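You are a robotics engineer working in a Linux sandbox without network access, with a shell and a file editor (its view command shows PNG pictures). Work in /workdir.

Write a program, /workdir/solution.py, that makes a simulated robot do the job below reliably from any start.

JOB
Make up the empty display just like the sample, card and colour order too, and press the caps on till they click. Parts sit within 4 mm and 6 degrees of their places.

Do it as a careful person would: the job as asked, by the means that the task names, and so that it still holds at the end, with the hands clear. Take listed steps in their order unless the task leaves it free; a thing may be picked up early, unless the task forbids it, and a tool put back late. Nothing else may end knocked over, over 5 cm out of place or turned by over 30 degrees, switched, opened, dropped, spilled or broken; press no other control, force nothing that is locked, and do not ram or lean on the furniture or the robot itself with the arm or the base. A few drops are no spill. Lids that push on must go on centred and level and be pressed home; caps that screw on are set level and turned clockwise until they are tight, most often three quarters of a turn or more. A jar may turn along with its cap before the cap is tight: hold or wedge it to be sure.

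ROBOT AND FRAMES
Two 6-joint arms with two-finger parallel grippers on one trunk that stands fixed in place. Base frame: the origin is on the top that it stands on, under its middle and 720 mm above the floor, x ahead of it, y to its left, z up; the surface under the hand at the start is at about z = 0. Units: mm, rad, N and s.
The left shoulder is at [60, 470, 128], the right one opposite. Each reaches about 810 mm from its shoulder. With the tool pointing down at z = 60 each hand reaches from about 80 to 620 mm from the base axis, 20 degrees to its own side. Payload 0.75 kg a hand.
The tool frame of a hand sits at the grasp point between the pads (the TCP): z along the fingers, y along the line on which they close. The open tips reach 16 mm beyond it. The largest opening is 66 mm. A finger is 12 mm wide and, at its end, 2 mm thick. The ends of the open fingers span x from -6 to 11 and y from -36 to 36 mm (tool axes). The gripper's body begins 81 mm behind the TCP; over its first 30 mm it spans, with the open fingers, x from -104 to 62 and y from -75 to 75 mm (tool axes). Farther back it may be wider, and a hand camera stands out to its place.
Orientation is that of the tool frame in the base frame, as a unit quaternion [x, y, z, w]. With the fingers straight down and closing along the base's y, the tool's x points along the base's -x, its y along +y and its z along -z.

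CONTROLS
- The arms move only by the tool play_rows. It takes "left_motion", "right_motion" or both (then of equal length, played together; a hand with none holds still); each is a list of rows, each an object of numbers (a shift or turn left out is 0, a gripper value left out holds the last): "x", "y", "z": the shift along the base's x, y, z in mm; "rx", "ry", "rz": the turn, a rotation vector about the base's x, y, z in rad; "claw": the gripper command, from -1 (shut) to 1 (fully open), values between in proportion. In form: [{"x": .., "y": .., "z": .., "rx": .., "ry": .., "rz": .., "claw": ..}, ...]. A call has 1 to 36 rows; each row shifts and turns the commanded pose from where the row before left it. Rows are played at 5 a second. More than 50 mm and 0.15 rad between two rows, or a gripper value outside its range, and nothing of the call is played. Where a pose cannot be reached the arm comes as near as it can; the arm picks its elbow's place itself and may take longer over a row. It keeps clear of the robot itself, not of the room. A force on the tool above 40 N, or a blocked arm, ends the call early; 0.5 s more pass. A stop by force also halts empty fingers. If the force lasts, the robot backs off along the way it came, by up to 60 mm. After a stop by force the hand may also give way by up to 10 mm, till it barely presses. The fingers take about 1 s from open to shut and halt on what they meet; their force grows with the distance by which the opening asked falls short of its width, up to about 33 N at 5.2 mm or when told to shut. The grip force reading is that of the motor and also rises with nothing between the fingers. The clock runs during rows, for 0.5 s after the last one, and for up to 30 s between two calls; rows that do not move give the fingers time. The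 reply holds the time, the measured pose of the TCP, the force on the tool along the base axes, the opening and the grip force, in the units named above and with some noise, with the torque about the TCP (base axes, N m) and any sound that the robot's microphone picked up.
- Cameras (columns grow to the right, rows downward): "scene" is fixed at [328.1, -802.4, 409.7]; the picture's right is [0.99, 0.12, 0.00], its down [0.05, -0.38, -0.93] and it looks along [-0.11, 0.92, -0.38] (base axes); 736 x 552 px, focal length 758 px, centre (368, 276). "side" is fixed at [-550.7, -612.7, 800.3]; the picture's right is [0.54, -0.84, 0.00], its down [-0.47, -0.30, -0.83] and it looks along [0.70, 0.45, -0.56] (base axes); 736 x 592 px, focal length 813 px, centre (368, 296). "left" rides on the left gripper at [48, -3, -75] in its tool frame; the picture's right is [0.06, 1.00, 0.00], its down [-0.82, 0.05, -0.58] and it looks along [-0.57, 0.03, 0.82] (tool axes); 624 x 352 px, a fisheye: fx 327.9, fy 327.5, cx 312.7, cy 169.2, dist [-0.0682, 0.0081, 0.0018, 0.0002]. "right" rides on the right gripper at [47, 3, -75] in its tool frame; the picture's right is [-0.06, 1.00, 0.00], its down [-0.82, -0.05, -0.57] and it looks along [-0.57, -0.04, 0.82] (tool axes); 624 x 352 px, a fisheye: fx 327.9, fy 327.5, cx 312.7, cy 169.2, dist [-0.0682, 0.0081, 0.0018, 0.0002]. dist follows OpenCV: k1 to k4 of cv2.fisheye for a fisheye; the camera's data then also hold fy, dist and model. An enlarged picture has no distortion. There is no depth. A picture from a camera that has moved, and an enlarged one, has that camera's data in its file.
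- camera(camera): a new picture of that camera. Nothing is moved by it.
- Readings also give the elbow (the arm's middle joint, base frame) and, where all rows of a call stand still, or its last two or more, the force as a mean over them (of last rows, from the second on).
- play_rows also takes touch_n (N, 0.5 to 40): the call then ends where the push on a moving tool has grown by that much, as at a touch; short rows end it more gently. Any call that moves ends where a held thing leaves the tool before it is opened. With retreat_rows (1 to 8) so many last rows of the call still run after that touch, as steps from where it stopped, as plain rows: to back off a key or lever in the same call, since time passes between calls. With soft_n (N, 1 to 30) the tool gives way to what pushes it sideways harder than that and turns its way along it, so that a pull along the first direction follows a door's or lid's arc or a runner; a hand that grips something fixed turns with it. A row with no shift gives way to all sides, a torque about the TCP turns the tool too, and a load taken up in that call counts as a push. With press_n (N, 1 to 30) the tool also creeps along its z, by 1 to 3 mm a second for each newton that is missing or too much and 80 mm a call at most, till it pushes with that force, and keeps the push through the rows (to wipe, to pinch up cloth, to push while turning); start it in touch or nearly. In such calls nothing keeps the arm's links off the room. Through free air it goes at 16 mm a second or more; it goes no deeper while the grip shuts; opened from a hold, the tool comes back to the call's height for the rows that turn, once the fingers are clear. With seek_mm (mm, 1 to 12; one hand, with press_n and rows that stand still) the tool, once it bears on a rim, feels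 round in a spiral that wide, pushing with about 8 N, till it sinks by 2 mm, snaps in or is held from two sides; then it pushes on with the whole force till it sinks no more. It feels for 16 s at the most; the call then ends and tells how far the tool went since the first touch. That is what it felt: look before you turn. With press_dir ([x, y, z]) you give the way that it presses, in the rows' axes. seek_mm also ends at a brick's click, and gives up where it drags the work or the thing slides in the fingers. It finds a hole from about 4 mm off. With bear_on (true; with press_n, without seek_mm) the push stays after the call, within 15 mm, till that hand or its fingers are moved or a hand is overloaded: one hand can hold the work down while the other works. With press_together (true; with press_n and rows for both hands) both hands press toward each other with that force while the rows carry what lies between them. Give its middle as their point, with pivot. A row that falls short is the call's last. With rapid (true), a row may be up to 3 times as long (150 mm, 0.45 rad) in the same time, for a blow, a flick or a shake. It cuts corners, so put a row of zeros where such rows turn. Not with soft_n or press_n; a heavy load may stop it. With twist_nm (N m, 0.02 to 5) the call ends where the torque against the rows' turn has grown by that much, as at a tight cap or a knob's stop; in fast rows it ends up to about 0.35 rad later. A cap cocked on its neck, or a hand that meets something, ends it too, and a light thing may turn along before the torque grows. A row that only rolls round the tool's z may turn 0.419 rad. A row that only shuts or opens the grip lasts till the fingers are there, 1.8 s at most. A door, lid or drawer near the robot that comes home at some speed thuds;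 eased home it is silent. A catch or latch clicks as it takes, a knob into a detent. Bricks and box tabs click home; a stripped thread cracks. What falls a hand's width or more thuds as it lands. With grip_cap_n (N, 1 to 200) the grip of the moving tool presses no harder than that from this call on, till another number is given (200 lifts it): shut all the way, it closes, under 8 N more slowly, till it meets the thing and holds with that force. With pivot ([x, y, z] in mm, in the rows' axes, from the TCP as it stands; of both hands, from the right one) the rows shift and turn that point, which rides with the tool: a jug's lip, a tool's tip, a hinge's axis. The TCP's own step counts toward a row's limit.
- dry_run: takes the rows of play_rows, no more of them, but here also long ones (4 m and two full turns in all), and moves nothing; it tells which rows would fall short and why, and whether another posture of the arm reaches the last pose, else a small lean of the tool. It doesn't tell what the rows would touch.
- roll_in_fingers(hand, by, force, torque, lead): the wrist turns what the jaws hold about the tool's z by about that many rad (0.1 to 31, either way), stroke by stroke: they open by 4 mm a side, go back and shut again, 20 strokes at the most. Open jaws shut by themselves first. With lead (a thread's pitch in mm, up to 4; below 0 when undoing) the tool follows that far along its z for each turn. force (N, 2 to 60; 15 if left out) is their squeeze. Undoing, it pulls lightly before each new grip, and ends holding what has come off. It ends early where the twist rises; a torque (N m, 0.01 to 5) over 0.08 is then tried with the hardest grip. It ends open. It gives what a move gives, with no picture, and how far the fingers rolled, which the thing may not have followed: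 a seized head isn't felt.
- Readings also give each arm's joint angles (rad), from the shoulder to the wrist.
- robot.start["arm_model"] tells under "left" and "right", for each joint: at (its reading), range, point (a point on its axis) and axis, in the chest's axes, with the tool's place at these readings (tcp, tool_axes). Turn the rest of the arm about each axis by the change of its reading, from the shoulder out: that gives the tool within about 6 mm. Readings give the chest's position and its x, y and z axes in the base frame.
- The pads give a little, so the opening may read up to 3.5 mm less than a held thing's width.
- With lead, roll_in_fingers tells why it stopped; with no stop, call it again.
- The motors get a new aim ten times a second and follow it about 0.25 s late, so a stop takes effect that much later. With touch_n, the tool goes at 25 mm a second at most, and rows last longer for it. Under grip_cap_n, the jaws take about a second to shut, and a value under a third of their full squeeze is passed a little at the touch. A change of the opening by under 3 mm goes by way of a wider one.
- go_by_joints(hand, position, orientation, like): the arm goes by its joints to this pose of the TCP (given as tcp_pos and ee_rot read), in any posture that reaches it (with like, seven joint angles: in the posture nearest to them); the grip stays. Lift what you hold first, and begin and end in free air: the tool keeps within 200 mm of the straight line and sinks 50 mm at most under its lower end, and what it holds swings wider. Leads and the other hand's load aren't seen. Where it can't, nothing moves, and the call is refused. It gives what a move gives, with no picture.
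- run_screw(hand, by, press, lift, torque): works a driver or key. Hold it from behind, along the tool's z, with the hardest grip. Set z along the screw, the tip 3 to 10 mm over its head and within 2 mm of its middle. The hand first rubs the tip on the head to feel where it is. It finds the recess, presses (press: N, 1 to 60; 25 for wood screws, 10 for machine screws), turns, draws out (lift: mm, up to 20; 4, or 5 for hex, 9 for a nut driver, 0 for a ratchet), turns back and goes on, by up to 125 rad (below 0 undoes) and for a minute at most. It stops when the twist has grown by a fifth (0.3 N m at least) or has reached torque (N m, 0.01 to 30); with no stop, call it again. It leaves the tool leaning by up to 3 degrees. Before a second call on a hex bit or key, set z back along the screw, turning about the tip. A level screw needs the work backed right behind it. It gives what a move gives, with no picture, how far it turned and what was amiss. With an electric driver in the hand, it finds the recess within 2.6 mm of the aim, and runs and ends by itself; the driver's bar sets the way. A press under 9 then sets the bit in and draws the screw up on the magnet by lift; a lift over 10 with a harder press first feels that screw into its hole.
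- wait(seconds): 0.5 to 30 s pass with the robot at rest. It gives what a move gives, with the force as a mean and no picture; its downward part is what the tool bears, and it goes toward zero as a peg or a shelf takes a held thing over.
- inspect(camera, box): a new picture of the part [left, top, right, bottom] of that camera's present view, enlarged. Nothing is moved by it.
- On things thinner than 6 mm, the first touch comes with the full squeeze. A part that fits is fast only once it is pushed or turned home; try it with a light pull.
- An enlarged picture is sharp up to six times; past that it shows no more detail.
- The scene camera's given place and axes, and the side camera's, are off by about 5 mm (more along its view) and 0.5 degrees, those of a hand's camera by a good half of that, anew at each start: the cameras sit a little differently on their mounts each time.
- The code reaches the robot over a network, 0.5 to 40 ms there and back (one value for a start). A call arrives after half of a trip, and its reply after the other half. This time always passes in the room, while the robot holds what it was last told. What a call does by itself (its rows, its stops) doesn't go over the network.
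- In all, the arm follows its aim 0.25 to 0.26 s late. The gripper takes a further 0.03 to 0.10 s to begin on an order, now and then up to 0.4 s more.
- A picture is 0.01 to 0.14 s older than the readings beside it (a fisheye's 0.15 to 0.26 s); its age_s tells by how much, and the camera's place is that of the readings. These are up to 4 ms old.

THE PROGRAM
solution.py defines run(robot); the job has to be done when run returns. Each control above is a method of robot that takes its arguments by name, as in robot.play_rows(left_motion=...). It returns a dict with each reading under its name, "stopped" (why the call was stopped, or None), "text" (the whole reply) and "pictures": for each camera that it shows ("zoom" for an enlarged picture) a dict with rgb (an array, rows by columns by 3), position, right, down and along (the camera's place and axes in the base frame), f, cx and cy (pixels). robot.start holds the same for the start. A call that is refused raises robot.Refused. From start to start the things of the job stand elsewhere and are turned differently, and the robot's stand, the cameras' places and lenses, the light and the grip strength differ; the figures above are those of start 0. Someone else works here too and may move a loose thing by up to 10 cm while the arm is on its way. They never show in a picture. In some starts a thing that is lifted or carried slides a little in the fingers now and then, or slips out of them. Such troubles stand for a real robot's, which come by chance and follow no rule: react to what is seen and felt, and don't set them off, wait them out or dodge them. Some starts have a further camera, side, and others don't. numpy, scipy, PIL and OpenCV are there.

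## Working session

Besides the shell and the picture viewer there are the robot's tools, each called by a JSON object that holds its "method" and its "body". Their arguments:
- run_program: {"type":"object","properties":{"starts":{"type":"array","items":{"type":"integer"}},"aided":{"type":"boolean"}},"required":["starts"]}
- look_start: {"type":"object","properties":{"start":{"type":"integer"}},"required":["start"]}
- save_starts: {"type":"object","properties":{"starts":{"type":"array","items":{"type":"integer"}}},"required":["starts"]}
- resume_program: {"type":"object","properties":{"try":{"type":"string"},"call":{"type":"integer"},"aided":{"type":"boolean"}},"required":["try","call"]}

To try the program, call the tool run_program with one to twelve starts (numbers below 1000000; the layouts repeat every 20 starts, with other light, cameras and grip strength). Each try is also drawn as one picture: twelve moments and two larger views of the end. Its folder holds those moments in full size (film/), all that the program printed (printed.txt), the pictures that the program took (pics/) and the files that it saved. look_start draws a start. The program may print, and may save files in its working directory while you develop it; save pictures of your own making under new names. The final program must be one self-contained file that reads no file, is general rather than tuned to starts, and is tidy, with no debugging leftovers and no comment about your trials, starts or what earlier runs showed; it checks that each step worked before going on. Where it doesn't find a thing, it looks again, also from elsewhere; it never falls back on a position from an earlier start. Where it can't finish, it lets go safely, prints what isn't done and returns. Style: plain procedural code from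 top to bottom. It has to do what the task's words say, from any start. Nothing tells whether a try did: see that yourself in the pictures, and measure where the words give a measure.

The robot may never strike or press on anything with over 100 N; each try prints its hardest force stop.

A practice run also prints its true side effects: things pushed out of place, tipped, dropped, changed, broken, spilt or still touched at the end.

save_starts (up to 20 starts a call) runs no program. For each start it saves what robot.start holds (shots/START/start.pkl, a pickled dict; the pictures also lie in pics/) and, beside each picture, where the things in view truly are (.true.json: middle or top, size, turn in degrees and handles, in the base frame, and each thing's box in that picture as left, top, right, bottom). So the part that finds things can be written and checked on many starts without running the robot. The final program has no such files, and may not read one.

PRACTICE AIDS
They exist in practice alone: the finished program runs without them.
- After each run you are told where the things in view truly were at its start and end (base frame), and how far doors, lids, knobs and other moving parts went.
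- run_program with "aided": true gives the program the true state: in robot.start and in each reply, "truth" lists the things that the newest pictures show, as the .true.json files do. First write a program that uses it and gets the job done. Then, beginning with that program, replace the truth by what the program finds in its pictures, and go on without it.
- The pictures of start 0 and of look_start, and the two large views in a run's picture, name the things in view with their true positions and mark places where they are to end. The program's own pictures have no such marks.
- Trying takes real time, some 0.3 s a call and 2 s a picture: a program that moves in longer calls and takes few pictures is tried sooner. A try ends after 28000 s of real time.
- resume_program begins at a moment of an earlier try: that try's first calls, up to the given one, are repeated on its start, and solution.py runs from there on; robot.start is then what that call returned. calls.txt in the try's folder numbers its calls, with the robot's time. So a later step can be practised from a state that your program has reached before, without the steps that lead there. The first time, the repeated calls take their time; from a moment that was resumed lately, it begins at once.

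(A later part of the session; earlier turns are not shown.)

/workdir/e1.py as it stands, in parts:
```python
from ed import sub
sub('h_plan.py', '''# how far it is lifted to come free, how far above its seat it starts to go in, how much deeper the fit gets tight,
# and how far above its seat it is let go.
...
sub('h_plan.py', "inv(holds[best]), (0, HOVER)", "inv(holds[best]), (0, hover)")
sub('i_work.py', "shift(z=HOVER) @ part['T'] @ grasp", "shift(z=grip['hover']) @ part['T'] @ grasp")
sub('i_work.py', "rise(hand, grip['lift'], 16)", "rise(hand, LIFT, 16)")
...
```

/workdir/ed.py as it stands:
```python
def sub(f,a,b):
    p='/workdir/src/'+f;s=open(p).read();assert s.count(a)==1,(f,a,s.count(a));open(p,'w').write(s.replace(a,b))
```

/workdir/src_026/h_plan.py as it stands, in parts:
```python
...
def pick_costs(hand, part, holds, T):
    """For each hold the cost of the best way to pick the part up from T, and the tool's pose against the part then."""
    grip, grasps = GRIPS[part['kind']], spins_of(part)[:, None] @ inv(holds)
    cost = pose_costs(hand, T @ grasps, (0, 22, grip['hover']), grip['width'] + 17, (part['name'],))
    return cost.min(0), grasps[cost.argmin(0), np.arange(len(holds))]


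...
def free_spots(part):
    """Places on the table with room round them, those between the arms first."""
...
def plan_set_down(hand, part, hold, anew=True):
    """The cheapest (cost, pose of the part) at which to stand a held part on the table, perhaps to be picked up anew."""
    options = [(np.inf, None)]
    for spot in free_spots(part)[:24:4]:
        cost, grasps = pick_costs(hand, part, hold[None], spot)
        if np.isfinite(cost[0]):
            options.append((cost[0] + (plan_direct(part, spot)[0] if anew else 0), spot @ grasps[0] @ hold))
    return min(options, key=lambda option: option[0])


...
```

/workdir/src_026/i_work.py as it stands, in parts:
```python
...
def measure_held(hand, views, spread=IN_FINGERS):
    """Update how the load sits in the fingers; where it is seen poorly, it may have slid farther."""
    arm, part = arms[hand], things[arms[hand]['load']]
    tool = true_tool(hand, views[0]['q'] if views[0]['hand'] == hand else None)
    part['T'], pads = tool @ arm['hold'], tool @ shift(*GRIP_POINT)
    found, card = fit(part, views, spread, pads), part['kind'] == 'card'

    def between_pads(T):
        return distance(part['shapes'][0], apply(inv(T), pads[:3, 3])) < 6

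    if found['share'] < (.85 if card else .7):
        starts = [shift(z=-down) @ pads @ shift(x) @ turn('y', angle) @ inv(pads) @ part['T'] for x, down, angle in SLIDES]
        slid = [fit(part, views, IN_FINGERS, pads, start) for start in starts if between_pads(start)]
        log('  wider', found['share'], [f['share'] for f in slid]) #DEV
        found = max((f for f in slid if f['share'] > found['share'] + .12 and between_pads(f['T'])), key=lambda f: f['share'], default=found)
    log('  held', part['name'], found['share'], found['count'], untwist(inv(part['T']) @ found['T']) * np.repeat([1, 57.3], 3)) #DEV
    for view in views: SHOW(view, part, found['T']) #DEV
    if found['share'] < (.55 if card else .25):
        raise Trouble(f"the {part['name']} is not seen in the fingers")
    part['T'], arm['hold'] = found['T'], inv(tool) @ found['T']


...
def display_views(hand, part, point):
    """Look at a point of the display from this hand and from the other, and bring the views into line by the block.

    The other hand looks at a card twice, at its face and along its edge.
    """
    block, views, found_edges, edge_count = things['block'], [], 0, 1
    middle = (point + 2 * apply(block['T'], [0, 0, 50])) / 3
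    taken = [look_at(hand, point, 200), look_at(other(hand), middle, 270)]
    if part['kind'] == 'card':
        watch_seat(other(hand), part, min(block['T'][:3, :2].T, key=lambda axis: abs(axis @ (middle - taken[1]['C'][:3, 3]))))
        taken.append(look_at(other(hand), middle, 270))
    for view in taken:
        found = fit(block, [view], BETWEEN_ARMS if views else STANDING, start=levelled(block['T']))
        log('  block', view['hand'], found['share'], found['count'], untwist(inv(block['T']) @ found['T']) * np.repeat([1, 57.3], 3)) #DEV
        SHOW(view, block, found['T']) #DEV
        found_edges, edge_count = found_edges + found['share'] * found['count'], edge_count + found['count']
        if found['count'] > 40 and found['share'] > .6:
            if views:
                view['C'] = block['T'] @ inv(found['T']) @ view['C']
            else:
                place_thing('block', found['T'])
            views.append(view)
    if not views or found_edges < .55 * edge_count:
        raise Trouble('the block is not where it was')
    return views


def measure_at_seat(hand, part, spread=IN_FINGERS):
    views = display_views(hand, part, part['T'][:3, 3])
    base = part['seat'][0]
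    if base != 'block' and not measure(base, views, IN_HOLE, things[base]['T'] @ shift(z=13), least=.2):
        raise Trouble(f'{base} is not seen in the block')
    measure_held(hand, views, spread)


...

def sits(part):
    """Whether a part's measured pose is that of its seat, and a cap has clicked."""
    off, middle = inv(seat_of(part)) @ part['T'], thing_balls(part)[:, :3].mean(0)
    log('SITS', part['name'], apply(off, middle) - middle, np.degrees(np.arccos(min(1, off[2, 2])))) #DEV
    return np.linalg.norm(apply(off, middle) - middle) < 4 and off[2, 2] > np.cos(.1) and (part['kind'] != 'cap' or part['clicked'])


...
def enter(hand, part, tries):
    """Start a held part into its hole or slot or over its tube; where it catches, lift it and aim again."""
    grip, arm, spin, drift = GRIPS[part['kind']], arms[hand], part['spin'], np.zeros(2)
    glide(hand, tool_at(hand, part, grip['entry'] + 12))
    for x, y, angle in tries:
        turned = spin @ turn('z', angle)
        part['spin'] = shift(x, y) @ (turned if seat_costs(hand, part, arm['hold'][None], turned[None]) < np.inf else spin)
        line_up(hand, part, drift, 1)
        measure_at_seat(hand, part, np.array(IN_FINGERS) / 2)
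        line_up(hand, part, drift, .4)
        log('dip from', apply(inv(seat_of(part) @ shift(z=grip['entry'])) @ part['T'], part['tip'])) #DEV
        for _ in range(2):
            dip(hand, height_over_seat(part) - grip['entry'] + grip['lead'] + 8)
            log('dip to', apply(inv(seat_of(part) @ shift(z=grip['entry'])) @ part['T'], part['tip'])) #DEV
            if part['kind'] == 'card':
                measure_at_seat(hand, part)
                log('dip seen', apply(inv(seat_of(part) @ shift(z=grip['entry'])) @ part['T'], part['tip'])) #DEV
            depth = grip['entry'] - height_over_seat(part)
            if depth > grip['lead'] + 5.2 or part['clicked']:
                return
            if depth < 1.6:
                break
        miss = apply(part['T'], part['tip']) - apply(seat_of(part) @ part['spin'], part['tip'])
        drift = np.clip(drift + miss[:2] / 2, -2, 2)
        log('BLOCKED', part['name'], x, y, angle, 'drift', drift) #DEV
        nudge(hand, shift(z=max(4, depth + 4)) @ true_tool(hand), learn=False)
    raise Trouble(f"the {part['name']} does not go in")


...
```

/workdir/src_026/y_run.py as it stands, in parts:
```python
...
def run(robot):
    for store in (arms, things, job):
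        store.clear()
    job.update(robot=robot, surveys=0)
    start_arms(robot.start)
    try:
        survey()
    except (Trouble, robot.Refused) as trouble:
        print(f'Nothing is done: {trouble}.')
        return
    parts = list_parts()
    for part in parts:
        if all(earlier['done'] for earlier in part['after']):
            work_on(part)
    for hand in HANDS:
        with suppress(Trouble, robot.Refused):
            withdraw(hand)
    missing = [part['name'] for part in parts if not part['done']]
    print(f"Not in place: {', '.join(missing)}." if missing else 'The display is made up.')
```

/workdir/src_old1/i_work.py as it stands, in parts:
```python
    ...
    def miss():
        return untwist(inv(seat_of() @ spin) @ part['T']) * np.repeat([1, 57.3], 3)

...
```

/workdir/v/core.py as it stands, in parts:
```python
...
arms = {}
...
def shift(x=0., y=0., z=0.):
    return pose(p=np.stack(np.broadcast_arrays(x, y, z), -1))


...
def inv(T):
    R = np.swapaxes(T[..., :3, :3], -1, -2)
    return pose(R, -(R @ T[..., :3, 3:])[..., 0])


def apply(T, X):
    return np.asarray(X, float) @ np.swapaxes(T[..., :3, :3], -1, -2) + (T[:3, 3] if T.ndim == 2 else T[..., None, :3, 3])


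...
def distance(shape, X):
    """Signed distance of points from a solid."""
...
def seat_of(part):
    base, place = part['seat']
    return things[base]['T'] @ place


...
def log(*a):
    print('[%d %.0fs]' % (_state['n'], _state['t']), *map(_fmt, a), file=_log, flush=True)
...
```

View /workdir/v/m.png

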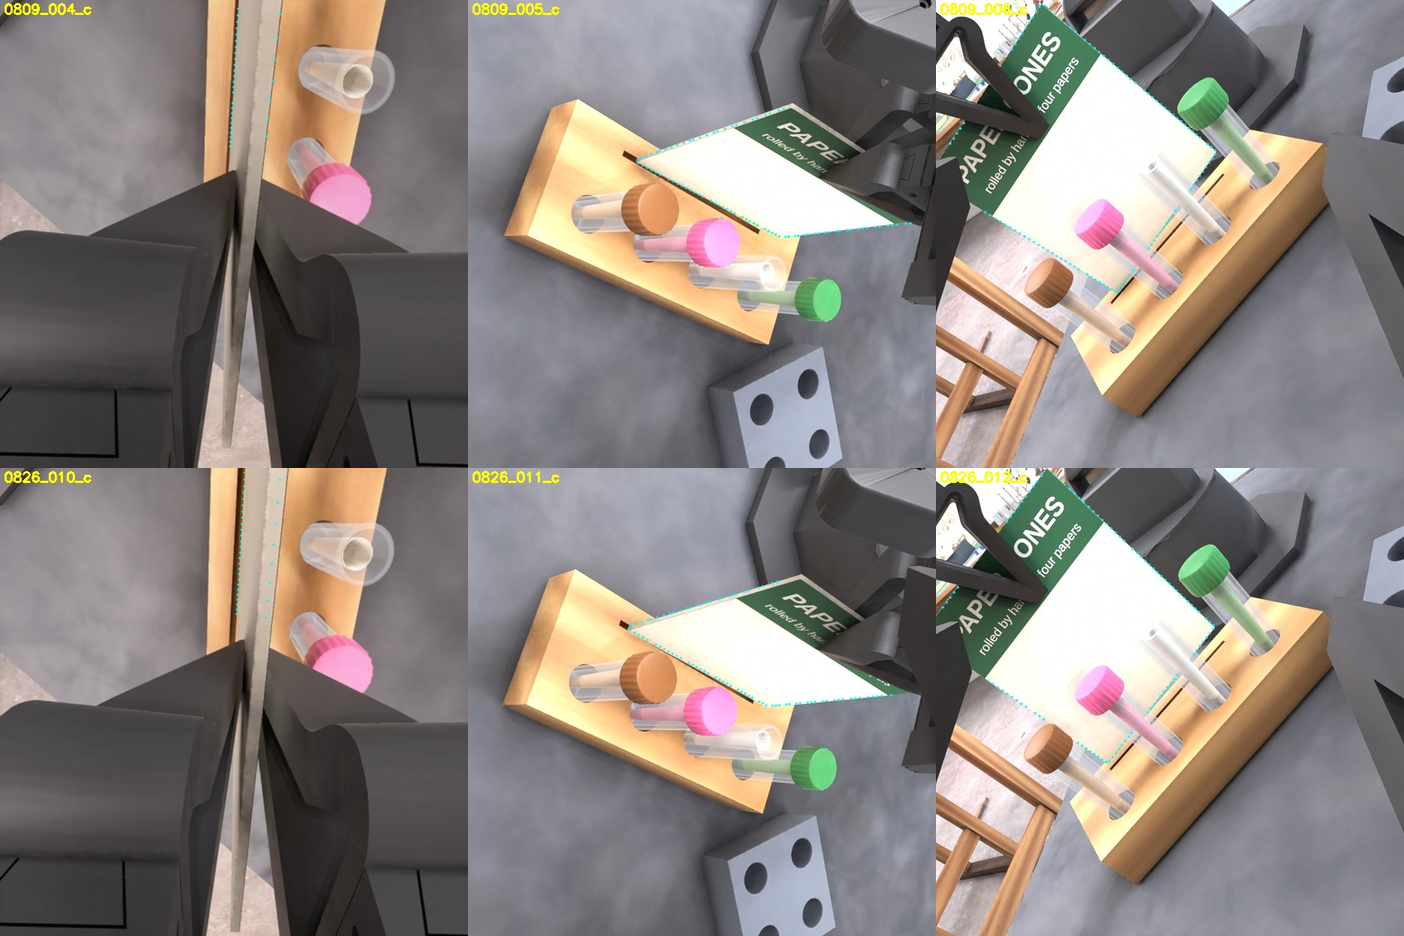

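```bash
cd /workdir && cat > e_now.py <<'EOF'
from ed import sub
sub('i_work.py', """        found = max((f for f in slid if f['share'] > found['share'] + .12 and between_pads(f['T'])), key=lambda f: f['share'], default=found)
""", """        better = [f for f in slid if evidence(f) > evidence(found) + .12 * found['count'] and between_pads(f['T'])]
        found = max(better, key=evidence, default=found)
""")
sub('i_work.py', """        return distance(part['shapes'][0], apply(inv(T), pads[:3, 3])) < 6
""", """        return distance(part['shapes'][0], apply(inv(T), pads[:3, 3])) < 6

    def evidence(f):
        return (f['share'] - .3) * f['count']
""")
sub('i_work.py', "[f['share'] for f in slid]) #DEV", "found['count'], [(f['share'], f['count']) for f in slid if f['share'] > found['share'] + .06]) #DEV")
sub('h_plan.py', """    for spot in free_spots(part)[:24:4]:
        cost, grasps = pick_costs(hand, part, hold[None], spot)
""", """    for spot in free_spots(part)[:24:4] if anew else free_spots(part)[::10]:
        cost, grasps = pick_costs(hand, part, hold[None], shift(z=4) @ spot)
""")
sub('y_run.py', """        if all(earlier['done'] for earlier in part['after']):
""", """        if all(earlier['done'] for earlier in part['after']) and not any(arm['load'] for arm in arms.values()):
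""")
EOF
python3 e_now.py && python3 build.py; for f in runs/02[1256]_start*/log.txt; do awk -v f=$f '/PLAN/{n=$4" "$5; if($4=="card")n="card"; if(n==p&&!t)print f,$0; p=n;t=0} /TROUBLE/{t=1}' $f; done | cut -c1-140; echo; grep -hE "PLAN" runs/02[1256]_start*/log.txt | awk '{k=($4=="card")?"card":($4=="tube"?"tube":$5); c=($4=="card")?$6:$7; if(c>2.5)print k,c}' | sort | uniq -c | sort -k2,2 -k3,3n | awk '{printf "%s:%s(%s) ",$2,$3,$1}'; echo; grep -nE -B22 "TROUBLE" runs/026_start18112/log.txt | cut -c1-120
```

```text
1822 lines
runs/021_start21/log.txt [385 702s] PLAN white cap 0.01 0.01 left 10.00 [-3.12  2.26 19.94]
runs/022_start2041/log.txt [446 806s] PLAN white cap 0.01 0.01 left 10.00 [-3.12  2.26 19.94]
runs/025_start7101/log.txt [720 1428s] PLAN white cap 0.01 0.01 left 10.00 [-3.12  2.26 19.94]

card:3.45(2) card:3.46(1) card:3.47(1) card:3.49(1) card:3.96(1) 
48-[73 159s]   fit tube 2 0.92 101 [ 0.01 -0.   -0.1  -0.02 -0.1  -0.  ]
49-[75 163s] settle right 1 [1.43 1.18 1.13] [ 0.03 -0.15 -0.23]
50-[76 163s]   fit tube 2 0.88 110 [-0.01  0.02 -0.11  0.29  0.12 -0.  ]
51-[77 164s] settle right 1 [ 0.22 -0.12 -0.96] [-0.38  0.08 -0.35]
52-[78 166s] gripped tube 2 20.70
53-[82 178s] watch left 2.57 [105.  25. 135.] 380.00
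54-[85 182s]   block right 0.99 117 [-0.26 -0.12 -0.03  0.01 -0.03 -0.09]
55-[85 182s]   block left 1.00 612 [-1.53 -2.54  0.25 -0.03  0.24 -0.05]
56-[85 182s]   wider 0.66 (0.63 0.48 0.46 0.66 0.50 0.50 0.36 0.32 0.38 0.35 0.28 0.30)
57-[85 182s]   held tube 2 0.66 249 [ 3.22 -0.9   0.68 -0.51 -1.8  -0.  ]
58-[92 193s] settle right 3 [0.07 0.85 0.82] [ 0.35 -0.15 -0.18]
59-[94 193s]   block right 0.99 231 [ 0.66  0.29  0.08  0.04 -0.03  0.01]
60-[94 193s]   block left 1.00 630 [-1.89 -2.27  0.65 -0.08  0.31 -0.07]
61-[94 193s]   held tube 2 0.74 256 [-2.63 -0.3   0.07 -0.14  1.61  0.02]
62-[97 197s] settle right 3 [-0.01  0.48  0.4 ] [0.09 0.07 0.05]
63-[97 197s] dip from [0.81 2.68 4.92]
64-[98 200s] dip to [ 0.14 -3.23 -1.87]
65-[99 201s] dip to [ -0.44 -10.77  -8.93]
66-[99 201s] going in [10.53 -2.3  17.07 -1.45 -3.65  0.43]
67-[101 204s] going in [ 1.35 -0.03 17.46  0.41  0.3   0.26]
68-[103 207s] going in [ 6.45 -1.1  15.83 -0.11 -1.32  0.29]
69-[105 210s] going in [ 6.75 -0.84 14.09 -0.3  -1.54  0.29]
70:[105 210s] TROUBLE the tube 2 sticks on its way in
```

```bash
cd /workdir && cat > e_now.py <<'EOF'
from ed import sub
sub('i_work.py', """            if part['kind'] == 'card':
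                measure_at_seat(hand, part)
                log('dip seen'""", """            if part['kind'] == 'card' or np.linalg.norm(tip_miss(part)) > 6:
                measure_at_seat(hand, part)
                log('dip seen'""")
sub('i_work.py', """        miss = apply(part['T'], part['tip']) - apply(seat_of(part) @ part['spin'], part['tip'])
        drift = np.clip(drift + miss[:2] / 2, -2, 2)
""", """        drift = np.clip(drift + tip_miss(part) / 2, -2, 2)
""")
sub('i_work.py', '''def sits(part):
''', '''def tip_miss(part):
    """How far a part's tip is to the side of where it is aimed."""
    return (apply(part['T'], part['tip']) - apply(seat_of(part) @ part['spin'], part['tip']))[:2]


def sits(part):
''')
EOF
python3 e_now.py && python3 build.py && cp -r src src_027
```

```text
1826 lines
```

{"method": "run_program", "body": {"starts": [27141,30100,31101,32102,33103,34104,35105,36106,37107,38108,39109,40110]}}

```text
start 27141: the program ran to its end; ended at 928 s after 532 calls; force stops 0; side effects: none; picture: runs/027_start27141/film.png
truly, at the start (base frame, mm): display block middle [117.0, 238.0, 17.0], turned 47.0 degrees; header card middle [469.0, 159.0, 79.0], turned -86.0 degrees; clear tube middle [265.0, 313.0, 52.0], turned -94.0 degrees; brown cone middle [426.0, -166.0, 48.0], turned -96.0 degrees; clear tube middle [261.0, 263.0, 52.0], turned -94.0 degrees; pink cone middle [377.0, -161.0, 48.0], turned -96.0 degrees; clear tube middle [315.0, 309.0, 52.0], turned -94.0 degrees; white cone middle [421.0, -216.0, 48.0], turned -96.0 degrees; clear tube middle [311.0, 259.0, 52.0], turned -94.0 degrees; green cone middle [372.0, -211.0, 48.0], turned -96.0 degrees; brown cap middle [337.0, 113.0, 8.0],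 turned 105.0 degrees; pink cap middle [349.0, 178.0, 8.0], turned -85.0 degrees; white cap middle [285.0, -268.0, 8.0], turned 10.0 degrees; green cap middle [382.0, 64.0, 8.0], turned 91.0 degrees; cone rack middle [399.0, -189.0, 14.0], turned -96.0 degrees; tube rack middle [288.0, 286.0, 15.0], turned -94.0 degrees
truly, at the end (base frame, mm): display block middle [117.0, 238.0, 17.0], turned 47.0 degrees; header card middle [97.0, 256.0, 81.0], turned 48.0 degrees; clear tube middle [82.0, 177.0, 55.0], turned -20.0 degrees; brown cone middle [83.0, 177.0, 54.0], turned 42.0 degrees; clear tube middle [113.0, 210.0, 55.0], turned -4.0 degrees; pink cone middle [114.0, 210.0, 54.0], turned 62.0 degrees; clear tube middle [145.0, 243.0, 55.0], turned -137.0 degrees; white cone middle [144.0, 244.0, 54.0], turned -166.0 degrees; clear tube middle [176.0, 277.0, 55.0], turned -132.0 degrees; green cone middle [178.0, 276.0, 54.0], turned -33.0 degrees; brown cap middle [82.0, 177.0, 97.0], turned 72.0 degrees; pink cap middle [113.0, 210.0, 97.0], turned -127.0 degrees; white cap middle [145.0, 243.0, 97.0], turned 98.0 degrees; green cap middle [176.0, 277.0, 97.0], turned -165.0 degrees; tube rack middle [285.0, 288.0, 15.0], turned -95.0 degrees
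The display is made up.

start 30100: the program ran to its end; ended at 997 s after 598 calls; force stops 0; side effects: none; picture: runs/027_start30100/film.png
truly, at the start (base frame, mm): display block middle [231.0, -107.0, 17.0], turned -160.0 degrees; header card middle [496.0, 111.0, 79.0], turned -75.0 degrees; clear tube middle [255.0, 204.0, 52.0], turned -68.0 degrees; brown cone middle [347.0, -237.0, 48.0], turned -88.0 degrees; clear tube middle [274.0, 158.0, 52.0], turned -68.0 degrees; pink cone middle [297.0, -239.0, 48.0], turned -88.0 degrees; clear tube middle [302.0, 223.0, 52.0], turned -68.0 degrees; white cone middle [349.0, -287.0, 48.0], turned -88.0 degrees; clear tube middle [320.0, 176.0, 52.0], turned -68.0 degrees; green cone middle [299.0, -289.0, 48.0], turned -88.0 degrees; brown cap middle [444.0, -262.0, 8.0], turned -12.0 degrees; pink cap middle [397.0, 29.0, 8.0], turned 20.0 degrees; white cap middle [401.0, -157.0, 8.0], turned 87.0 degrees; green cap middle [135.0, -215.0, 8.0], turned 154.0 degrees; card holder middle [494.0, 110.0, 12.0], turned -75.0 degrees; tube rack middle [288.0, 190.0, 15.0], turned -68.0 degrees
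truly, at the end (base frame, mm): display block middle [231.0, -108.0, 17.0], turned -160.0 degrees; header card middle [241.0, -136.0, 80.0], turned -160.0 degrees; clear tube middle [290.0, -69.0, 55.0], turned 144.0 degrees; brown cone middle [289.0, -71.0, 54.0], turned 171.0 degrees; clear tube middle [247.0, -84.0, 55.0], turned 135.0 degrees; pink cone middle [244.0, -85.0, 54.0], turned 148.0 degrees; clear tube middle [204.0, -101.0, 55.0], turned 116.0 degrees; white cone middle [202.0, -102.0, 54.0], turned 173.0 degrees; clear tube middle [161.0, -116.0, 55.0], turned 118.0 degrees; green cone middle [159.0, -116.0, 54.0], turned -179.0 degrees; brown cap middle [290.0, -69.0, 97.0], turned 11.0 degrees; pink cap middle [247.0, -84.0, 97.0], turned 126.0 degrees; white cap middle [204.0, -101.0, 97.0], turned 117.0 degrees; green cap middle [161.0, -116.0, 97.0], turned 106.0 degrees; cone rack middle [321.0, -264.0, 14.0], turned -88.0 degrees; tube rack middle [286.0, 190.0, 15.0], turned -68.0 degrees
Looking again: the card does not go into its slot.
The display is made up.

start 31101: the program ran to its end; ended at 893 s after 525 calls; force stops 0; side effects: none; picture: runs/027_start31101/film.png
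truly, at the start (base frame, mm): display block middle [117.0, 238.0, 17.0], turned 47.0 degrees; header card middle [469.0, 159.0, 79.0], turned -86.0 degrees; clear tube middle [265.0, 313.0, 52.0], turned -94.0 degrees; brown cone middle [426.0, -166.0, 48.0], turned -96.0 degrees; clear tube middle [261.0, 263.0, 52.0], turned -94.0 degrees; pink cone middle [377.0, -161.0, 48.0], turned -96.0 degrees; clear tube middle [315.0, 309.0, 52.0], turned -94.0 degrees; white cone middle [421.0, -216.0, 48.0], turned -96.0 degrees; clear tube middle [311.0, 259.0, 52.0], turned -94.0 degrees; green cone middle [372.0, -211.0, 48.0], turned -96.0 degrees; brown cap middle [337.0, 113.0, 8.0], turned 105.0 degrees; pink cap middle [349.0, 178.0, 8.0], turned -85.0 degrees; white cap middle [285.0, -268.0, 8.0], turned 10.0 degrees; green cap middle [382.0, 64.0, 8.0], turned 91.0 degrees; cone rack middle [399.0, -189.0, 14.0], turned -96.0 degrees; tube rack middle [288.0, 286.0, 15.0], turned -94.0 degrees
truly, at the end (base frame, mm): display block middle [116.0, 238.0, 17.0], turned 47.0 degrees; header card middle [95.0, 257.0, 81.0], turned 47.0 degrees; clear tube middle [144.0, 244.0, 55.0], turned -6.0 degrees; brown cone middle [81.0, 178.0, 54.0], turned 37.0 degrees; clear tube middle [81.0, 177.0, 55.0], turned -112.0 degrees; pink cone middle [113.0, 212.0, 54.0], turned 62.0 degrees; clear tube middle [175.0, 278.0, 55.0], turned -135.0 degrees; white cone middle [142.0, 245.0, 54.0], turned -167.0 degrees; clear tube middle [112.0, 210.0, 55.0], turned -133.0 degrees; green cone middle [177.0, 280.0, 54.0], turned 0.0 degrees; brown cap middle [81.0, 177.0, 97.0], turned 68.0 degrees; pink cap middle [112.0, 210.0, 97.0], turned 92.0 degrees; white cap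 middle [144.0, 244.0, 97.0], turned 178.0 degrees; green cap middle [175.0, 278.0, 97.0], turned -162.0 degrees; tube rack middle [286.0, 288.0, 15.0], turned -95.0 degrees
The display is made up.

start 32102: the program ran to its end; ended at 874 s after 538 calls; force stops 0; side effects: none; picture: runs/027_start32102/film.png
truly, at the start (base frame, mm): display block middle [222.0, -4.0, 17.0], turned -52.0 degrees; header card middle [444.0, 163.0, 79.0], turned -70.0 degrees; clear tube middle [188.0, 260.0, 52.0], turned -123.0 degrees; brown cone middle [294.0, -261.0, 48.0], turned -73.0 degrees; clear tube middle [161.0, 218.0, 52.0], turned -123.0 degrees; pink cone middle [246.0, -276.0, 48.0], turned -73.0 degrees; clear tube middle [230.0, 233.0, 52.0], turned -123.0 degrees; white cone middle [309.0, -309.0, 48.0], turned -73.0 degrees; clear tube middle [203.0, 191.0, 52.0], turned -123.0 degrees; green cone middle [261.0, -323.0, 48.0], turned -73.0 degrees; brown cap middle [373.0, -158.0, 8.0], turned -20.0 degrees; pink cap middle [296.0, -163.0, 8.0], turned -107.0 degrees; white cap middle [421.0, -148.0, 8.0], turned -91.0 degrees; green cap middle [80.0, -84.0, 8.0], turned -90.0 degrees; card holder middle [442.0, 163.0, 12.0], turned -70.0 degrees; sample display middle [525.0, -60.0, 77.0], turned -93.0 degrees
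truly, at the end (base frame, mm): display block middle [222.0, -4.0, 17.0], turned -52.0 degrees; header card middle [245.0, 13.0, 81.0], turned -52.0 degrees; clear tube middle [224.0, -32.0, 55.0], turned 63.0 degrees; brown cone middle [167.0, 39.0, 54.0], turned 93.0 degrees; clear tube middle [166.0, 40.0, 55.0], turned -128.0 degrees; pink cone middle [195.0, 1.0, 54.0], turned 92.0 degrees; clear tube middle [253.0, -68.0, 55.0], turned 63.0 degrees; white cone middle [223.0, -33.0, 54.0], turned 86.0 degrees; clear tube middle [195.0, 3.0, 55.0], turned -110.0 degrees; green cone middle [252.0, -69.0, 54.0], turned 58.0 degrees; brown cap middle [166.0, 40.0, 97.0], turned 79.0 degrees; pink cap middle [195.0, 3.0, 97.0], turned -63.0 degrees; white cap middle [224.0, -32.0, 97.0], turned 171.0 degrees; green cap middle [253.0, -68.0, 97.0], turned 153.0 degrees; cone rack middle [274.0, -295.0, 14.0], turned -73.0 degrees; tube rack middle [193.0, 228.0, 15.0], turned -122.0 degrees
The display is made up.

start 33103: the program ran to its end; ended at 917 s after 552 calls; force stops 0; side effects: none; picture: runs/027_start33103/film.png
truly, at the start (base frame, mm): display block middle [200.0, -156.0, 17.0], turned 77.0 degrees; header card middle [402.0, 172.0, 79.0], turned -70.0 degrees; clear tube middle [220.0, 139.0, 52.0], turned -60.0 degrees; brown cone middle [417.0, -305.0, 48.0], turned -88.0 degrees; clear tube middle [246.0, 96.0, 52.0], turned -60.0 degrees; pink cone middle [367.0, -307.0, 48.0], turned -88.0 degrees; clear tube middle [264.0, 164.0, 52.0], turned -60.0 degrees; white cone middle [419.0, -355.0, 48.0], turned -88.0 degrees; clear tube middle [289.0, 121.0, 52.0], turned -60.0 degrees; green cone middle [369.0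, -357.0, 48.0], turned -88.0 degrees; brown cap middle [335.0, -74.0, 8.0], turned 50.0 degrees; pink cap middle [404.0, -458.0, 8.0], turned -62.0 degrees; white cap middle [268.0, 5.0, 8.0], turned -131.0 degrees; green cap middle [118.0, 43.0, 8.0], turned -112.0 degrees; cone rack middle [393.0, -331.0, 14.0], turned -88.0 degrees; card holder middle [400.0, 171.0, 12.0], turned -70.0 degrees
truly, at the end (base frame, mm): display block middle [200.0, -156.0, 17.0], turned 77.0 degrees; header card middle [171.0, -149.0, 81.0], turned 78.0 degrees; clear tube middle [200.0, -228.0, 55.0], turned 99.0 degrees; brown cone middle [200.0, -228.0, 54.0], turned -37.0 degrees; clear tube middle [210.0, -183.0, 55.0], turned 87.0 degrees; pink cone middle [210.0, -182.0, 54.0], turned -36.0 degrees; clear tube middle [220.0, -137.0, 55.0], turned -51.0 degrees; white cone middle [221.0, -137.0, 54.0], turned -28.0 degrees; clear tube middle [230.0, -92.0, 55.0], turned -96.0 degrees; green cone middle [231.0, -93.0, 54.0], turned 172.0 degrees; brown cap middle [200.0, -228.0, 97.0], turned 160.0 degrees; pink cap middle [210.0, -183.0, 97.0], turned -147.0 degrees; white cap middle [220.0, -137.0, 97.0], turned -84.0 degrees; green cap middle [230.0, -92.0, 97.0], turned -67.0 degrees; cone rack middle [390.0, -332.0, 14.0], turned -87.0 degrees
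The display is made up.

start 34104: the program ran to its end; ended at 861 s after 516 calls; force stops 0; side effects: none; picture: runs/027_start34104/film.png
truly, at the start (base frame, mm): display block middle [424.0, 1.0, 17.0], turned -19.0 degrees; header card middle [397.0, 195.0, 79.0], turned -88.0 degrees; clear tube middle [256.0, 231.0, 52.0], turned -116.0 degrees; brown cone middle [365.0, -191.0, 48.0], turned -60.0 degrees; clear tube middle [234.0, 186.0, 52.0], turned -116.0 degrees; pink cone middle [321.0, -216.0, 48.0], turned -60.0 degrees; clear tube middle [301.0, 209.0, 52.0], turned -116.0 degrees; white cone middle [390.0, -235.0, 48.0], turned -60.0 degrees; clear tube middle [279.0, 164.0, 52.0], turned -116.0 degrees; green cone middle [346.0, -259.0, 48.0], turned -60.0 degrees; brown cap middle [285.0, -109.0, 8.0], turned -169.0 degrees; pink cap middle [231.0, -333.0, 8.0], turned -79.0 degrees; white cap middle [221.0, -61.0, 8.0], turned 123.0 degrees; green cap middle [139.0, -236.0, 8.0], turned -114.0 degrees; card holder middle [395.0, 195.0, 12.0], turned -88.0 degrees; tube rack middle [268.0, 198.0, 15.0], turned -116.0 degrees
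truly, at the end (base frame, mm): display block middle [424.0, 1.0, 17.0], turned -19.0 degrees; header card middle [432.0, 27.0, 81.0], turned -19.0 degrees; clear tube middle [441.0, -21.0, 55.0], turned 156.0 degrees; brown cone middle [352.0, 8.0, 54.0], turned 70.0 degrees; clear tube middle [353.0, 8.0, 55.0], turned 104.0 degrees; pink cone middle [394.0, -6.0, 54.0], turned 100.0 degrees; clear tube middle [484.0, -36.0, 55.0], turned 128.0 degrees; white cone middle [439.0, -20.0, 54.0], turned 44.0 degrees; clear tube middle [396.0, -7.0, 55.0], turned 103.0 degrees; green cone middle [486.0, -36.0, 54.0], turned 117.0 degrees; brown cap middle [353.0, 8.0, 97.0], turned -49.0 degrees; pink cap middle [396.0, -7.0, 97.0], turned 112.0 degrees; white cap middle [441.0, -21.0, 97.0], turned -118.0 degrees; green cap middle [484.0, -36.0, 97.0], turned 86.0 degrees; cone rack middle [353.0, -227.0, 14.0], turned -60.0 degrees; tube rack middle [265.0, 200.0, 15.0], turned -116.0 degrees
The display is made up.

start 35105: the program ran to its end; ended at 904 s after 551 calls; force stops 0; side effects: none; picture: runs/027_start35105/film.png
truly, at the start (base frame, mm): display block middle [358.0, 10.0, 17.0], turned 33.0 degrees; header card middle [408.0, 225.0, 79.0], turned -92.0 degrees; clear tube middle [251.0, 296.0, 52.0], turned -87.0 degrees; brown cone middle [464.0, -131.0, 48.0], turned -65.0 degrees; clear tube middle [254.0, 246.0, 52.0], turned -87.0 degrees; pink cone middle [419.0, -152.0, 48.0], turned -65.0 degrees; clear tube middle [301.0, 298.0, 52.0], turned -87.0 degrees; white cone middle [485.0, -176.0, 48.0], turned -65.0 degrees; clear tube middle [304.0, 248.0, 52.0], turned -87.0 degrees; green cone middle [440.0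, -197.0, 48.0], turned -65.0 degrees; brown cap middle [165.0, 6.0, 8.0], turned -21.0 degrees; pink cap middle [103.0, -1.0, 8.0], turned -87.0 degrees; white cap middle [346.0, -225.0, 8.0], turned 56.0 degrees; green cap middle [281.0, -261.0, 8.0], turned 33.0 degrees; cone rack middle [452.0, -164.0, 14.0], turned -65.0 degrees; card holder middle [405.0, 225.0, 12.0], turned -92.0 degrees
truly, at the end (base frame, mm): display block middle [358.0, 11.0, 17.0], turned 33.0 degrees; header card middle [342.0, 36.0, 81.0], turned 33.0 degrees; clear tube middle [309.0, -41.0, 55.0], turned 55.0 degrees; brown cone middle [309.0, -42.0, 54.0], turned -52.0 degrees; clear tube middle [348.0, -16.0, 55.0], turned 31.0 degrees; pink cone middle [346.0, -16.0, 54.0], turned 85.0 degrees; clear tube middle [386.0, 10.0, 55.0], turned -115.0 degrees; white cone middle [387.0, 8.0, 54.0], turned -64.0 degrees; clear tube middle [425.0, 36.0, 55.0], turned -85.0 degrees; green cone middle [426.0, 35.0, 54.0], turned 37.0 degrees; brown cap middle [309.0, -41.0, 97.0], turned 35.0 degrees; pink cap middle [348.0, -16.0, 97.0], turned -12.0 degrees; white cap middle [386.0, 10.0, 97.0], turned -178.0 degrees; green cap middle [425.0, 36.0, 97.0], turned 177.0 degrees; tube rack middle [274.0, 275.0, 15.0], turned -87.0 degrees; card holder middle [403.0, 226.0, 12.0], turned -92.0 degrees
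Looking again: the white cap is not where it was.
The display is made up.

start 36106: the program ran to its end; ended at 1106 s after 652 calls; force stops 0; side effects: none; picture: runs/027_start36106/film.png
truly, at the start (base frame, mm): display block middle [452.0, 16.0, 17.0], turned -88.0 degrees; header card middle [440.0, 253.0, 79.0], turned -72.0 degrees; clear tube middle [238.0, 179.0, 52.0], turned -90.0 degrees; brown cone middle [341.0, -68.0, 48.0], turned -85.0 degrees; clear tube middle [238.0, 129.0, 52.0], turned -90.0 degrees; pink cone middle [291.0, -72.0, 48.0], turned -85.0 degrees; clear tube middle [288.0, 178.0, 52.0], turned -90.0 degrees; white cone middle [345.0, -118.0, 48.0], turned -85.0 degrees; clear tube middle [288.0, 128.0, 52.0], turned -90.0 degrees; green cone middle [295.0, -122.0, 48.0], turned -85.0 degrees; brown cap middle [149.0, 70.0, 8.0], turned -129.0 degrees; pink cap middle [424.0, -150.0, 8.0], turned 116.0 degrees; white cap middle [497.0, -243.0, 8.0], turned 102.0 degrees; green cap middle [217.0, -14.0, 8.0], turned 54.0 degrees; cone rack middle [318.0, -95.0, 14.0], turned -85.0 degrees; tube rack middle [263.0, 154.0, 15.0], turned -90.0 degrees
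truly, at the end (base frame, mm): display block middle [451.0, 15.0, 17.0], turned -89.0 degrees; header card middle [479.0, 15.0, 81.0], turned -89.0 degrees; clear tube middle [434.0, 84.0, 55.0], turned -81.0 degrees; brown cone middle [435.0, 85.0, 54.0], turned -71.0 degrees; clear tube middle [434.0, 37.0, 55.0], turned 39.0 degrees; pink cone middle [434.0, 37.0, 54.0], turned -72.0 degrees; clear tube middle [435.0, -9.0, 55.0], turned 99.0 degrees; white cone middle [434.0, -7.0, 54.0], turned 177.0 degrees; clear tube middle [438.0, -54.0, 55.0], turned -114.0 degrees; green cone middle [437.0, -52.0, 54.0], turned 139.0 degrees; brown cap middle [434.0, 84.0, 97.0], turned 79.0 degrees; pink cap middle [434.0, 37.0, 97.0], turned -167.0 degrees; white cap middle [435.0, -9.0, 97.0], turned 130.0 degrees; green cap middle [438.0, -54.0, 97.0], turned -106.0 degrees; card holder middle [437.0, 252.0, 12.0], turned -72.0 degrees
Looking again: the card does not go into its slot.
The display is made up.

start 37107: the program ran to its end; ended at 827 s after 514 calls; force stops 0; side effects: none; picture: runs/027_start37107/film.png
truly, at the start (base frame, mm): display block middle [237.0, -13.0, 17.0], turned 178.0 degrees; header card middle [434.0, 231.0, 79.0], turned -114.0 degrees; clear tube middle [188.0, 146.0, 52.0], turned -93.0 degrees; brown cone middle [435.0, -161.0, 48.0], turned -93.0 degrees; clear tube middle [185.0, 96.0, 52.0], turned -93.0 degrees; pink cone middle [385.0, -158.0, 48.0], turned -93.0 degrees; clear tube middle [238.0, 144.0, 52.0], turned -93.0 degrees; white cone middle [432.0, -211.0, 48.0], turned -93.0 degrees; clear tube middle [235.0, 94.0, 52.0], turned -93.0 degrees; green cone middle [382.0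, -208.0, 48.0], turned -93.0 degrees; brown cap middle [403.0, 58.0, 8.0], turned -14.0 degrees; pink cap middle [213.0, -100.0, 8.0], turned -65.0 degrees; white cap middle [244.0, -253.0, 8.0], turned 135.0 degrees; green cap middle [347.0, 114.0, 8.0], turned 127.0 degrees; tube rack middle [212.0, 120.0, 15.0], turned -93.0 degrees; card holder middle [432.0, 232.0, 12.0], turned -114.0 degrees
truly, at the end (base frame, mm): display block middle [237.0, -13.0, 17.0], turned 177.0 degrees; header card middle [235.0, -40.0, 81.0], turned 177.0 degrees; clear tube middle [307.0, -1.0, 55.0], turned -94.0 degrees; brown cone middle [307.0, -2.0, 54.0], turned 38.0 degrees; clear tube middle [261.0, 1.0, 55.0], turned 22.0 degrees; pink cone middle [261.0, 0.0, 54.0], turned 58.0 degrees; clear tube middle [215.0, 4.0, 55.0], turned 166.0 degrees; white cone middle [217.0, 2.0, 54.0], turned 79.0 degrees; clear tube middle [169.0, 7.0, 55.0], turned -95.0 degrees; green cone middle [170.0, 7.0, 54.0], turned 68.0 degrees; brown cap middle [307.0, -1.0, 97.0], turned -154.0 degrees; pink cap middle [261.0, 1.0, 97.0], turned -65.0 degrees; white cap middle [215.0, 4.0, 97.0], turned -64.0 degrees; green cap middle [169.0, 7.0, 97.0], turned 148.0 degrees; card holder middle [431.0, 232.0, 12.0], turned -114.0 degrees
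The display is made up.

start 38108: the program ran to its end; ended at 963 s after 587 calls; force stops 0; side effects: none; picture: runs/027_start38108/film.png
truly, at the start (base frame, mm): display block middle [230.0, -54.0, 17.0], turned -63.0 degrees; header card middle [394.0, 57.0, 79.0], turned -95.0 degrees; clear tube middle [122.0, 198.0, 52.0], turned -63.0 degrees; brown cone middle [276.0, -223.0, 48.0], turned -100.0 degrees; clear tube middle [145.0, 154.0, 52.0], turned -63.0 degrees; pink cone middle [227.0, -215.0, 48.0], turned -100.0 degrees; clear tube middle [167.0, 221.0, 52.0], turned -63.0 degrees; white cone middle [268.0, -272.0, 48.0], turned -100.0 degrees; clear tube middle [189.0, 176.0, 52.0], turned -63.0 degrees; green cone middle [218.0, -264.0, 48.0], turned -100.0 degrees; brown cap middle [46.0, -206.0, 8.0], turned 84.0 degrees; pink cap middle [367.0, -163.0, 8.0], turned 76.0 degrees; white cap middle [50.0, -106.0, 8.0], turned 19.0 degrees; green cap middle [457.0, -233.0, 8.0], turned 153.0 degrees; cone rack middle [247.0, -244.0, 14.0], turned -100.0 degrees; sample display middle [525.0, -60.0, 77.0], turned -93.0 degrees
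truly, at the end (base frame, mm): display block middle [230.0, -53.0, 17.0], turned -63.0 degrees; header card middle [256.0, -41.0, 81.0], turned -63.0 degrees; clear tube middle [185.0, 2.0, 55.0], turned 152.0 degrees; brown cone middle [186.0, 1.0, 54.0], turned 79.0 degrees; clear tube middle [206.0, -40.0, 55.0], turned 174.0 degrees; pink cone middle [207.0, -41.0, 54.0], turned 57.0 degrees; clear tube middle [227.0, -81.0, 55.0], turned 128.0 degrees; white cone middle [228.0, -82.0, 54.0], turned 75.0 degrees; clear tube middle [247.0, -123.0, 55.0], turned 147.0 degrees; green cone middle [249.0, -122.0, 54.0], turned 55.0 degrees; brown cap middle [185.0, 2.0, 97.0], turned 110.0 degrees; pink cap middle [206.0, -40.0, 97.0], turned 102.0 degrees; white cap middle [227.0, -81.0, 97.0], turned 124.0 degrees; green cap middle [247.0, -123.0, 97.0], turned -6.0 degrees; cone rack middle [247.0, -245.0, 14.0], turned -100.0 degrees
The display is made up.

start 39109: the program ran to its end; ended at 845 s after 504 calls; force stops 0; side effects: none; picture: runs/027_start39109/film.png
truly, at the start (base frame, mm): display block middle [274.0, -25.0, 17.0], turned 4.0 degrees; header card middle [384.0, 210.0, 79.0], turned -80.0 degrees; clear tube middle [187.0, 244.0, 52.0], turned -70.0 degrees; brown cone middle [471.0, -135.0, 48.0], turned -78.0 degrees; clear tube middle [205.0, 197.0, 52.0], turned -70.0 degrees; pink cone middle [422.0, -145.0, 48.0], turned -78.0 degrees; clear tube middle [234.0, 262.0, 52.0], turned -70.0 degrees; white cone middle [482.0, -184.0, 48.0], turned -78.0 degrees; clear tube middle [252.0, 215.0, 52.0], turned -70.0 degrees; green cone middle [433.0, -194.0, 48.0], turned -78.0 degrees; brown cap middle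 [327.0, -359.0, 8.0], turned -129.0 degrees; pink cap middle [428.0, 69.0, 8.0], turned 84.0 degrees; white cap middle [67.0, -81.0, 8.0], turned -35.0 degrees; green cap middle [292.0, -167.0, 8.0], turned 23.0 degrees; card holder middle [382.0, 209.0, 12.0], turned -80.0 degrees; cone rack middle [452.0, -165.0, 14.0], turned -78.0 degrees
truly, at the end (base frame, mm): display block middle [274.0, -25.0, 17.0], turned 4.0 degrees; header card middle [272.0, 1.0, 81.0], turned 4.0 degrees; clear tube middle [206.0, -45.0, 55.0], turned 164.0 degrees; brown cone middle [205.0, -45.0, 54.0], turned -46.0 degrees; clear tube middle [251.0, -42.0, 55.0], turned 179.0 degrees; pink cone middle [251.0, -42.0, 54.0], turned -178.0 degrees; clear tube middle [297.0, -39.0, 55.0], turned 152.0 degrees; white cone middle [296.0, -39.0, 54.0], turned -54.0 degrees; clear tube middle [344.0, -36.0, 55.0], turned 162.0 degrees; green cone middle [344.0, -36.0, 54.0], turned 172.0 degrees; brown cap middle [206.0, -45.0, 97.0], turned -87.0 degrees; pink cap middle [251.0, -42.0, 97.0], turned 73.0 degrees; white cap middle [297.0, -39.0, 97.0], turned -158.0 degrees; green cap middle [344.0, -36.0, 97.0], turned -109.0 degrees; tube rack middle [217.0, 233.0, 15.0], turned -70.0 degrees; card holder middle [381.0, 210.0, 12.0], turned -80.0 degrees
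The display is made up.

start 40110: the program ran to its end; ended at 889 s after 554 calls; force stops 0; side effects: none; picture: runs/027_start40110/film.png
truly, at the start (base frame, mm): display block middle [320.0, 115.0, 17.0], turned -44.0 degrees; header card middle [504.0, 256.0, 79.0], turned -77.0 degrees; clear tube middle [337.0, 356.0, 52.0], turned -106.0 degrees; brown cone middle [408.0, -175.0, 48.0], turned -103.0 degrees; clear tube middle [323.0, 308.0, 52.0], turned -106.0 degrees; pink cone middle [360.0, -163.0, 48.0], turned -103.0 degrees; clear tube middle [385.0, 342.0, 52.0], turned -106.0 degrees; white cone middle [397.0, -223.0, 48.0], turned -103.0 degrees; clear tube middle [371.0, 294.0, 52.0], turned -106.0 degrees; green cone middle [348.0, -212.0, 48.0], turned -103.0 degrees; brown cap middle [157.0, -133.0, 8.0], turned -99.0 degrees; pink cap middle [290.0, -219.0, 8.0], turned -174.0 degrees; white cap middle [333.0, -74.0, 8.0], turned -171.0 degrees; green cap middle [468.0, 101.0, 8.0], turned -85.0 degrees; cone rack middle [378.0, -193.0, 14.0], turned -103.0 degrees; tube rack middle [354.0, 325.0, 15.0], turned -106.0 degrees
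truly, at the end (base frame, mm): display block middle [320.0, 115.0, 17.0], turned -44.0 degrees; header card middle [338.0, 134.0, 81.0], turned -44.0 degrees; clear tube middle [326.0, 88.0, 55.0], turned -135.0 degrees; brown cone middle [259.0, 152.0, 54.0], turned 155.0 degrees; clear tube middle [259.0, 152.0, 55.0], turned -138.0 degrees; pink cone middle [293.0, 120.0, 54.0], turned -7.0 degrees; clear tube middle [359.0, 56.0, 55.0], turned -10.0 degrees; white cone middle [326.0, 88.0, 54.0], turned -159.0 degrees; clear tube middle [293.0, 119.0, 55.0], turned -105.0 degrees; green cone middle [358.0, 55.0, 54.0], turned 159.0 degrees; brown cap middle [259.0, 152.0, 97.0], turned 143.0 degrees; pink cap middle [293.0, 119.0, 97.0], turned 46.0 degrees; white cap middle [326.0, 88.0, 97.0], turned -167.0 degrees; green cap middle [359.0, 56.0, 97.0], turned 165.0 degrees; tube rack middle [351.0, 326.0, 15.0], turned -106.0 degrees
The display is made up.
```

```bash
cd /workdir && ls runs/027_start30100 runs/027_start30100/film | head -40; for s in 30100 36106; do echo == $s; sed -n '/PLAN card/,$p' runs/027_start$s/log.txt | grep -E "dip|BLOCKED|TROUBLE|swung|held card|wider|SITS" | cut -c1-125 | head -60; done
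```

```text
runs/027_start30100:
calls.txt
dbg
film
film.png
log.txt
pics
printed.txt
replies.pkl
solution.py
states.pkl

runs/027_start30100/film:
00_0s.png
01_34s.png
02_101s.png
03_129s.png
04_184s.png
05_228s.png
06_328s.png
07_406s.png
08_563s.png
09_698s.png
10_913s.png
11_997s.png
== 30100
[459 722s]   held card 0.97 194 [ 0.75  0.87 -3.35  0.68  0.06 -0.03]
[478 767s]   wider 0.85 203 ((0.94 170))
[478 767s]   held card 0.85 203 [-2.03 -0.34  2.65 -0.22 -0.19  0.17]
[487 782s]   held card 0.98 252 [ 5.89 -0.16 -0.64  0.1  -0.21 -0.34]
[492 788s] dip from [-52.79  -0.84   5.65]
[493 790s] dip to [-51.37   0.72  -6.36]
[497 796s]   wider 0.80 254 ((0.91 243) (0.92 249) (0.92 226) (0.91 225) (0.92 216) (0.87 224) (0.92 216) (0.89 216))
[497 796s]   held card 0.80 254 [-4.64 -0.62  0.47 -0.26  0.43  1.1 ]
[497 796s] dip seen [-51.34  -1.83  -5.51]
[505 808s]   held card 0.88 256 [ 5.01  0.55  0.54  0.78 -0.35 -0.16]
[505 808s] swung [[ 57.55  -3.18   0.57] [-62.45  -2.98   1.54]]
[505 808s] TROUBLE the card does not go into its slot
[551 921s]   held card 0.93 258 [-4.5   0.28 -0.08 -0.48 -0.28 -0.5 ]
[561 935s]   held card 0.96 283 [ 5.36 -0.48 -0.9  -0.   -0.55 -0.32]
[566 941s] dip from [-51.84  -0.05   3.44]
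[567 943s] dip to [-50.67   1.61 -10.09]
[571 948s]   held card 0.92 226 [0.03 0.44 1.91 0.1  0.47 1.33]
[571 948s] dip seen [-51.02  -1.15 -10.18]
[579 959s]   held card 0.95 207 [ 0.57 -0.49 -3.2  -0.13 -0.67 -1.27]
[579 959s] swung [[ 59.6   -0.68  -7.87] [-60.39   0.74  -8.97]]
[589 974s] SITS card [-0.32  2.56 -1.84] 2.49
== 36106
[456 769s]   wider 0.37 334 ((0.72 323) (0.78 326) (0.66 327) (0.62 354))
[456 769s]   held card 0.78 326 [-32.73  -1.08  -9.56  -0.53  16.75   0.33]
[463 788s]   held card 0.95 290 [-1.25  1.22 -1.53  0.51  0.53 -0.16]
[471 799s]   wider 0.81 371 ()
[471 799s]   held card 0.81 371 [-4.58 -0.89 -3.65 -0.33  2.79  0.12]
[476 808s] dip from [52.47  0.85  4.47]
[477 810s] dip to [52.93 -0.62 -0.44]
[481 815s]   held card 0.98 374 [ 0.32 -0.12  0.64 -0.07  0.02 -0.29]
[481 815s] dip seen [51.94 -1.42 -0.79]
[481 815s] BLOCKED card 0 0 0 drift [-0.7   0.02]
[491 826s]   held card 0.87 182 [-2.78  0.27 -1.67  0.19  1.29  0.28]
[496 832s] dip from [52.61  2.32  4.65]
[497 835s] dip to [53.06  1.41 -3.7 ]
[501 838s]   held card 0.86 169 [-0.92 -0.06 -0.82 -0.05  0.13  0.19]
[501 838s] dip seen [51.19  1.7  -4.82]
[502 841s] dip to [53.96  2.55 -4.6 ]
[506 846s]   wider 0.72 360 ((0.79 374))
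[506 846s]   held card 0.72 360 [ 5.77 -0.7   2.59  0.01 -2.41 -0.32]
[506 846s] dip seen [59.56  1.83 -0.74]
[506 846s] BLOCKED card 0 0.60 0 drift [-0. -2.]
[516 860s]   held card 0.90 361 [-0.98  0.8   0.39  0.19  0.29  0.08]
[521 866s] dip from [48.98 -0.65  4.84]
[522 868s] dip to [50.17 -0.84 -0.48]
[526 872s]   held card 0.85 174 [-4.5  -0.65 -2.32 -0.36  1.99 -0.09]
[526 872s] dip seen [44.3  -1.43 -4.73]
[527 874s] dip to [48.45 -1.63 -4.29]
[531 878s]   held card 0.97 181 [ 5.43  0.44  2.32  0.08 -2.34 -0.09]
[531 878s] dip seen [53.28 -1.37 -1.  ]
[531 878s] BLOCKED card 0 -0.60 0 drift [-0.37 -2.  ]
[539 887s]   wider 0.66 194 ((0.75 194) (0.92 188) (0.85 187) (0.73 172) (0.81 187) (0.84 157))
[539 887s]   held card 0.92 188 [-4.82  0.14 -5.09  0.21 -0.39  0.36]
[541 890s] dip from [50.27  2.11  3.83]
[542 893s] dip to [47.84  0.7  -8.89]
[546 896s]   held card 0.90 151 [ 1.65  0.13  0.24  0.05 -0.3  -0.06]
[546 896s] dip seen [48.37  0.81 -9.31]
[554 908s]   wider 0.71 279 ((0.81 325) (0.80 324) (0.81 267) (0.80 265))
[554 908s]   held card 0.81 325 [ 2.89 -0.78  7.11 -0.07  0.66 -0.25]
[554 908s] swung [[ 61.55   0.24  -0.79] [-58.42   0.64   1.83]]
[554 908s] TROUBLE the card does not go into its slot
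[601 1017s]   wider 0.58 317 ((0.76 349) (0.76 349) (0.76 349) (0.75 349) (0.82 350) (0.80 350) (0.90 350) (0.74 346) (0.79 3
[601 1017s]   held card 0.90 350 [  4.86   1.51 -15.89   0.2   -0.17   0.07]
[608 1037s]   held card 0.86 287 [ 0.74 -1.08 -0.54 -0.11 -0.49 -1.  ]
[619 1052s]   wider 0.72 399 ((0.82 399))
[619 1052s]   held card 0.72 399 [ 1.87  1.11 -1.    0.27  0.07  0.23]
[624 1059s] dip from [52.76  2.    3.35]
[625 1061s] dip to [ 52.16   0.09 -10.34]
[629 1066s]   wider 0.78 325 ()
[629 1066s]   held card 0.78 325 [-0.47 -0.66  1.83 -0.19  0.18  0.69]
[629 1066s] dip seen [50.56  0.03 -9.63]
[637 1078s]   held card 0.86 316 [-0.57 -0.52  0.67 -0.09  0.1   0.17]
[637 1078s] swung [[ 60.5   -0.24  -5.1 ] [-59.5   -0.65  -5.19]]
[649 1095s] SITS card [-0.15  0.34 -1.36] 0.37
```

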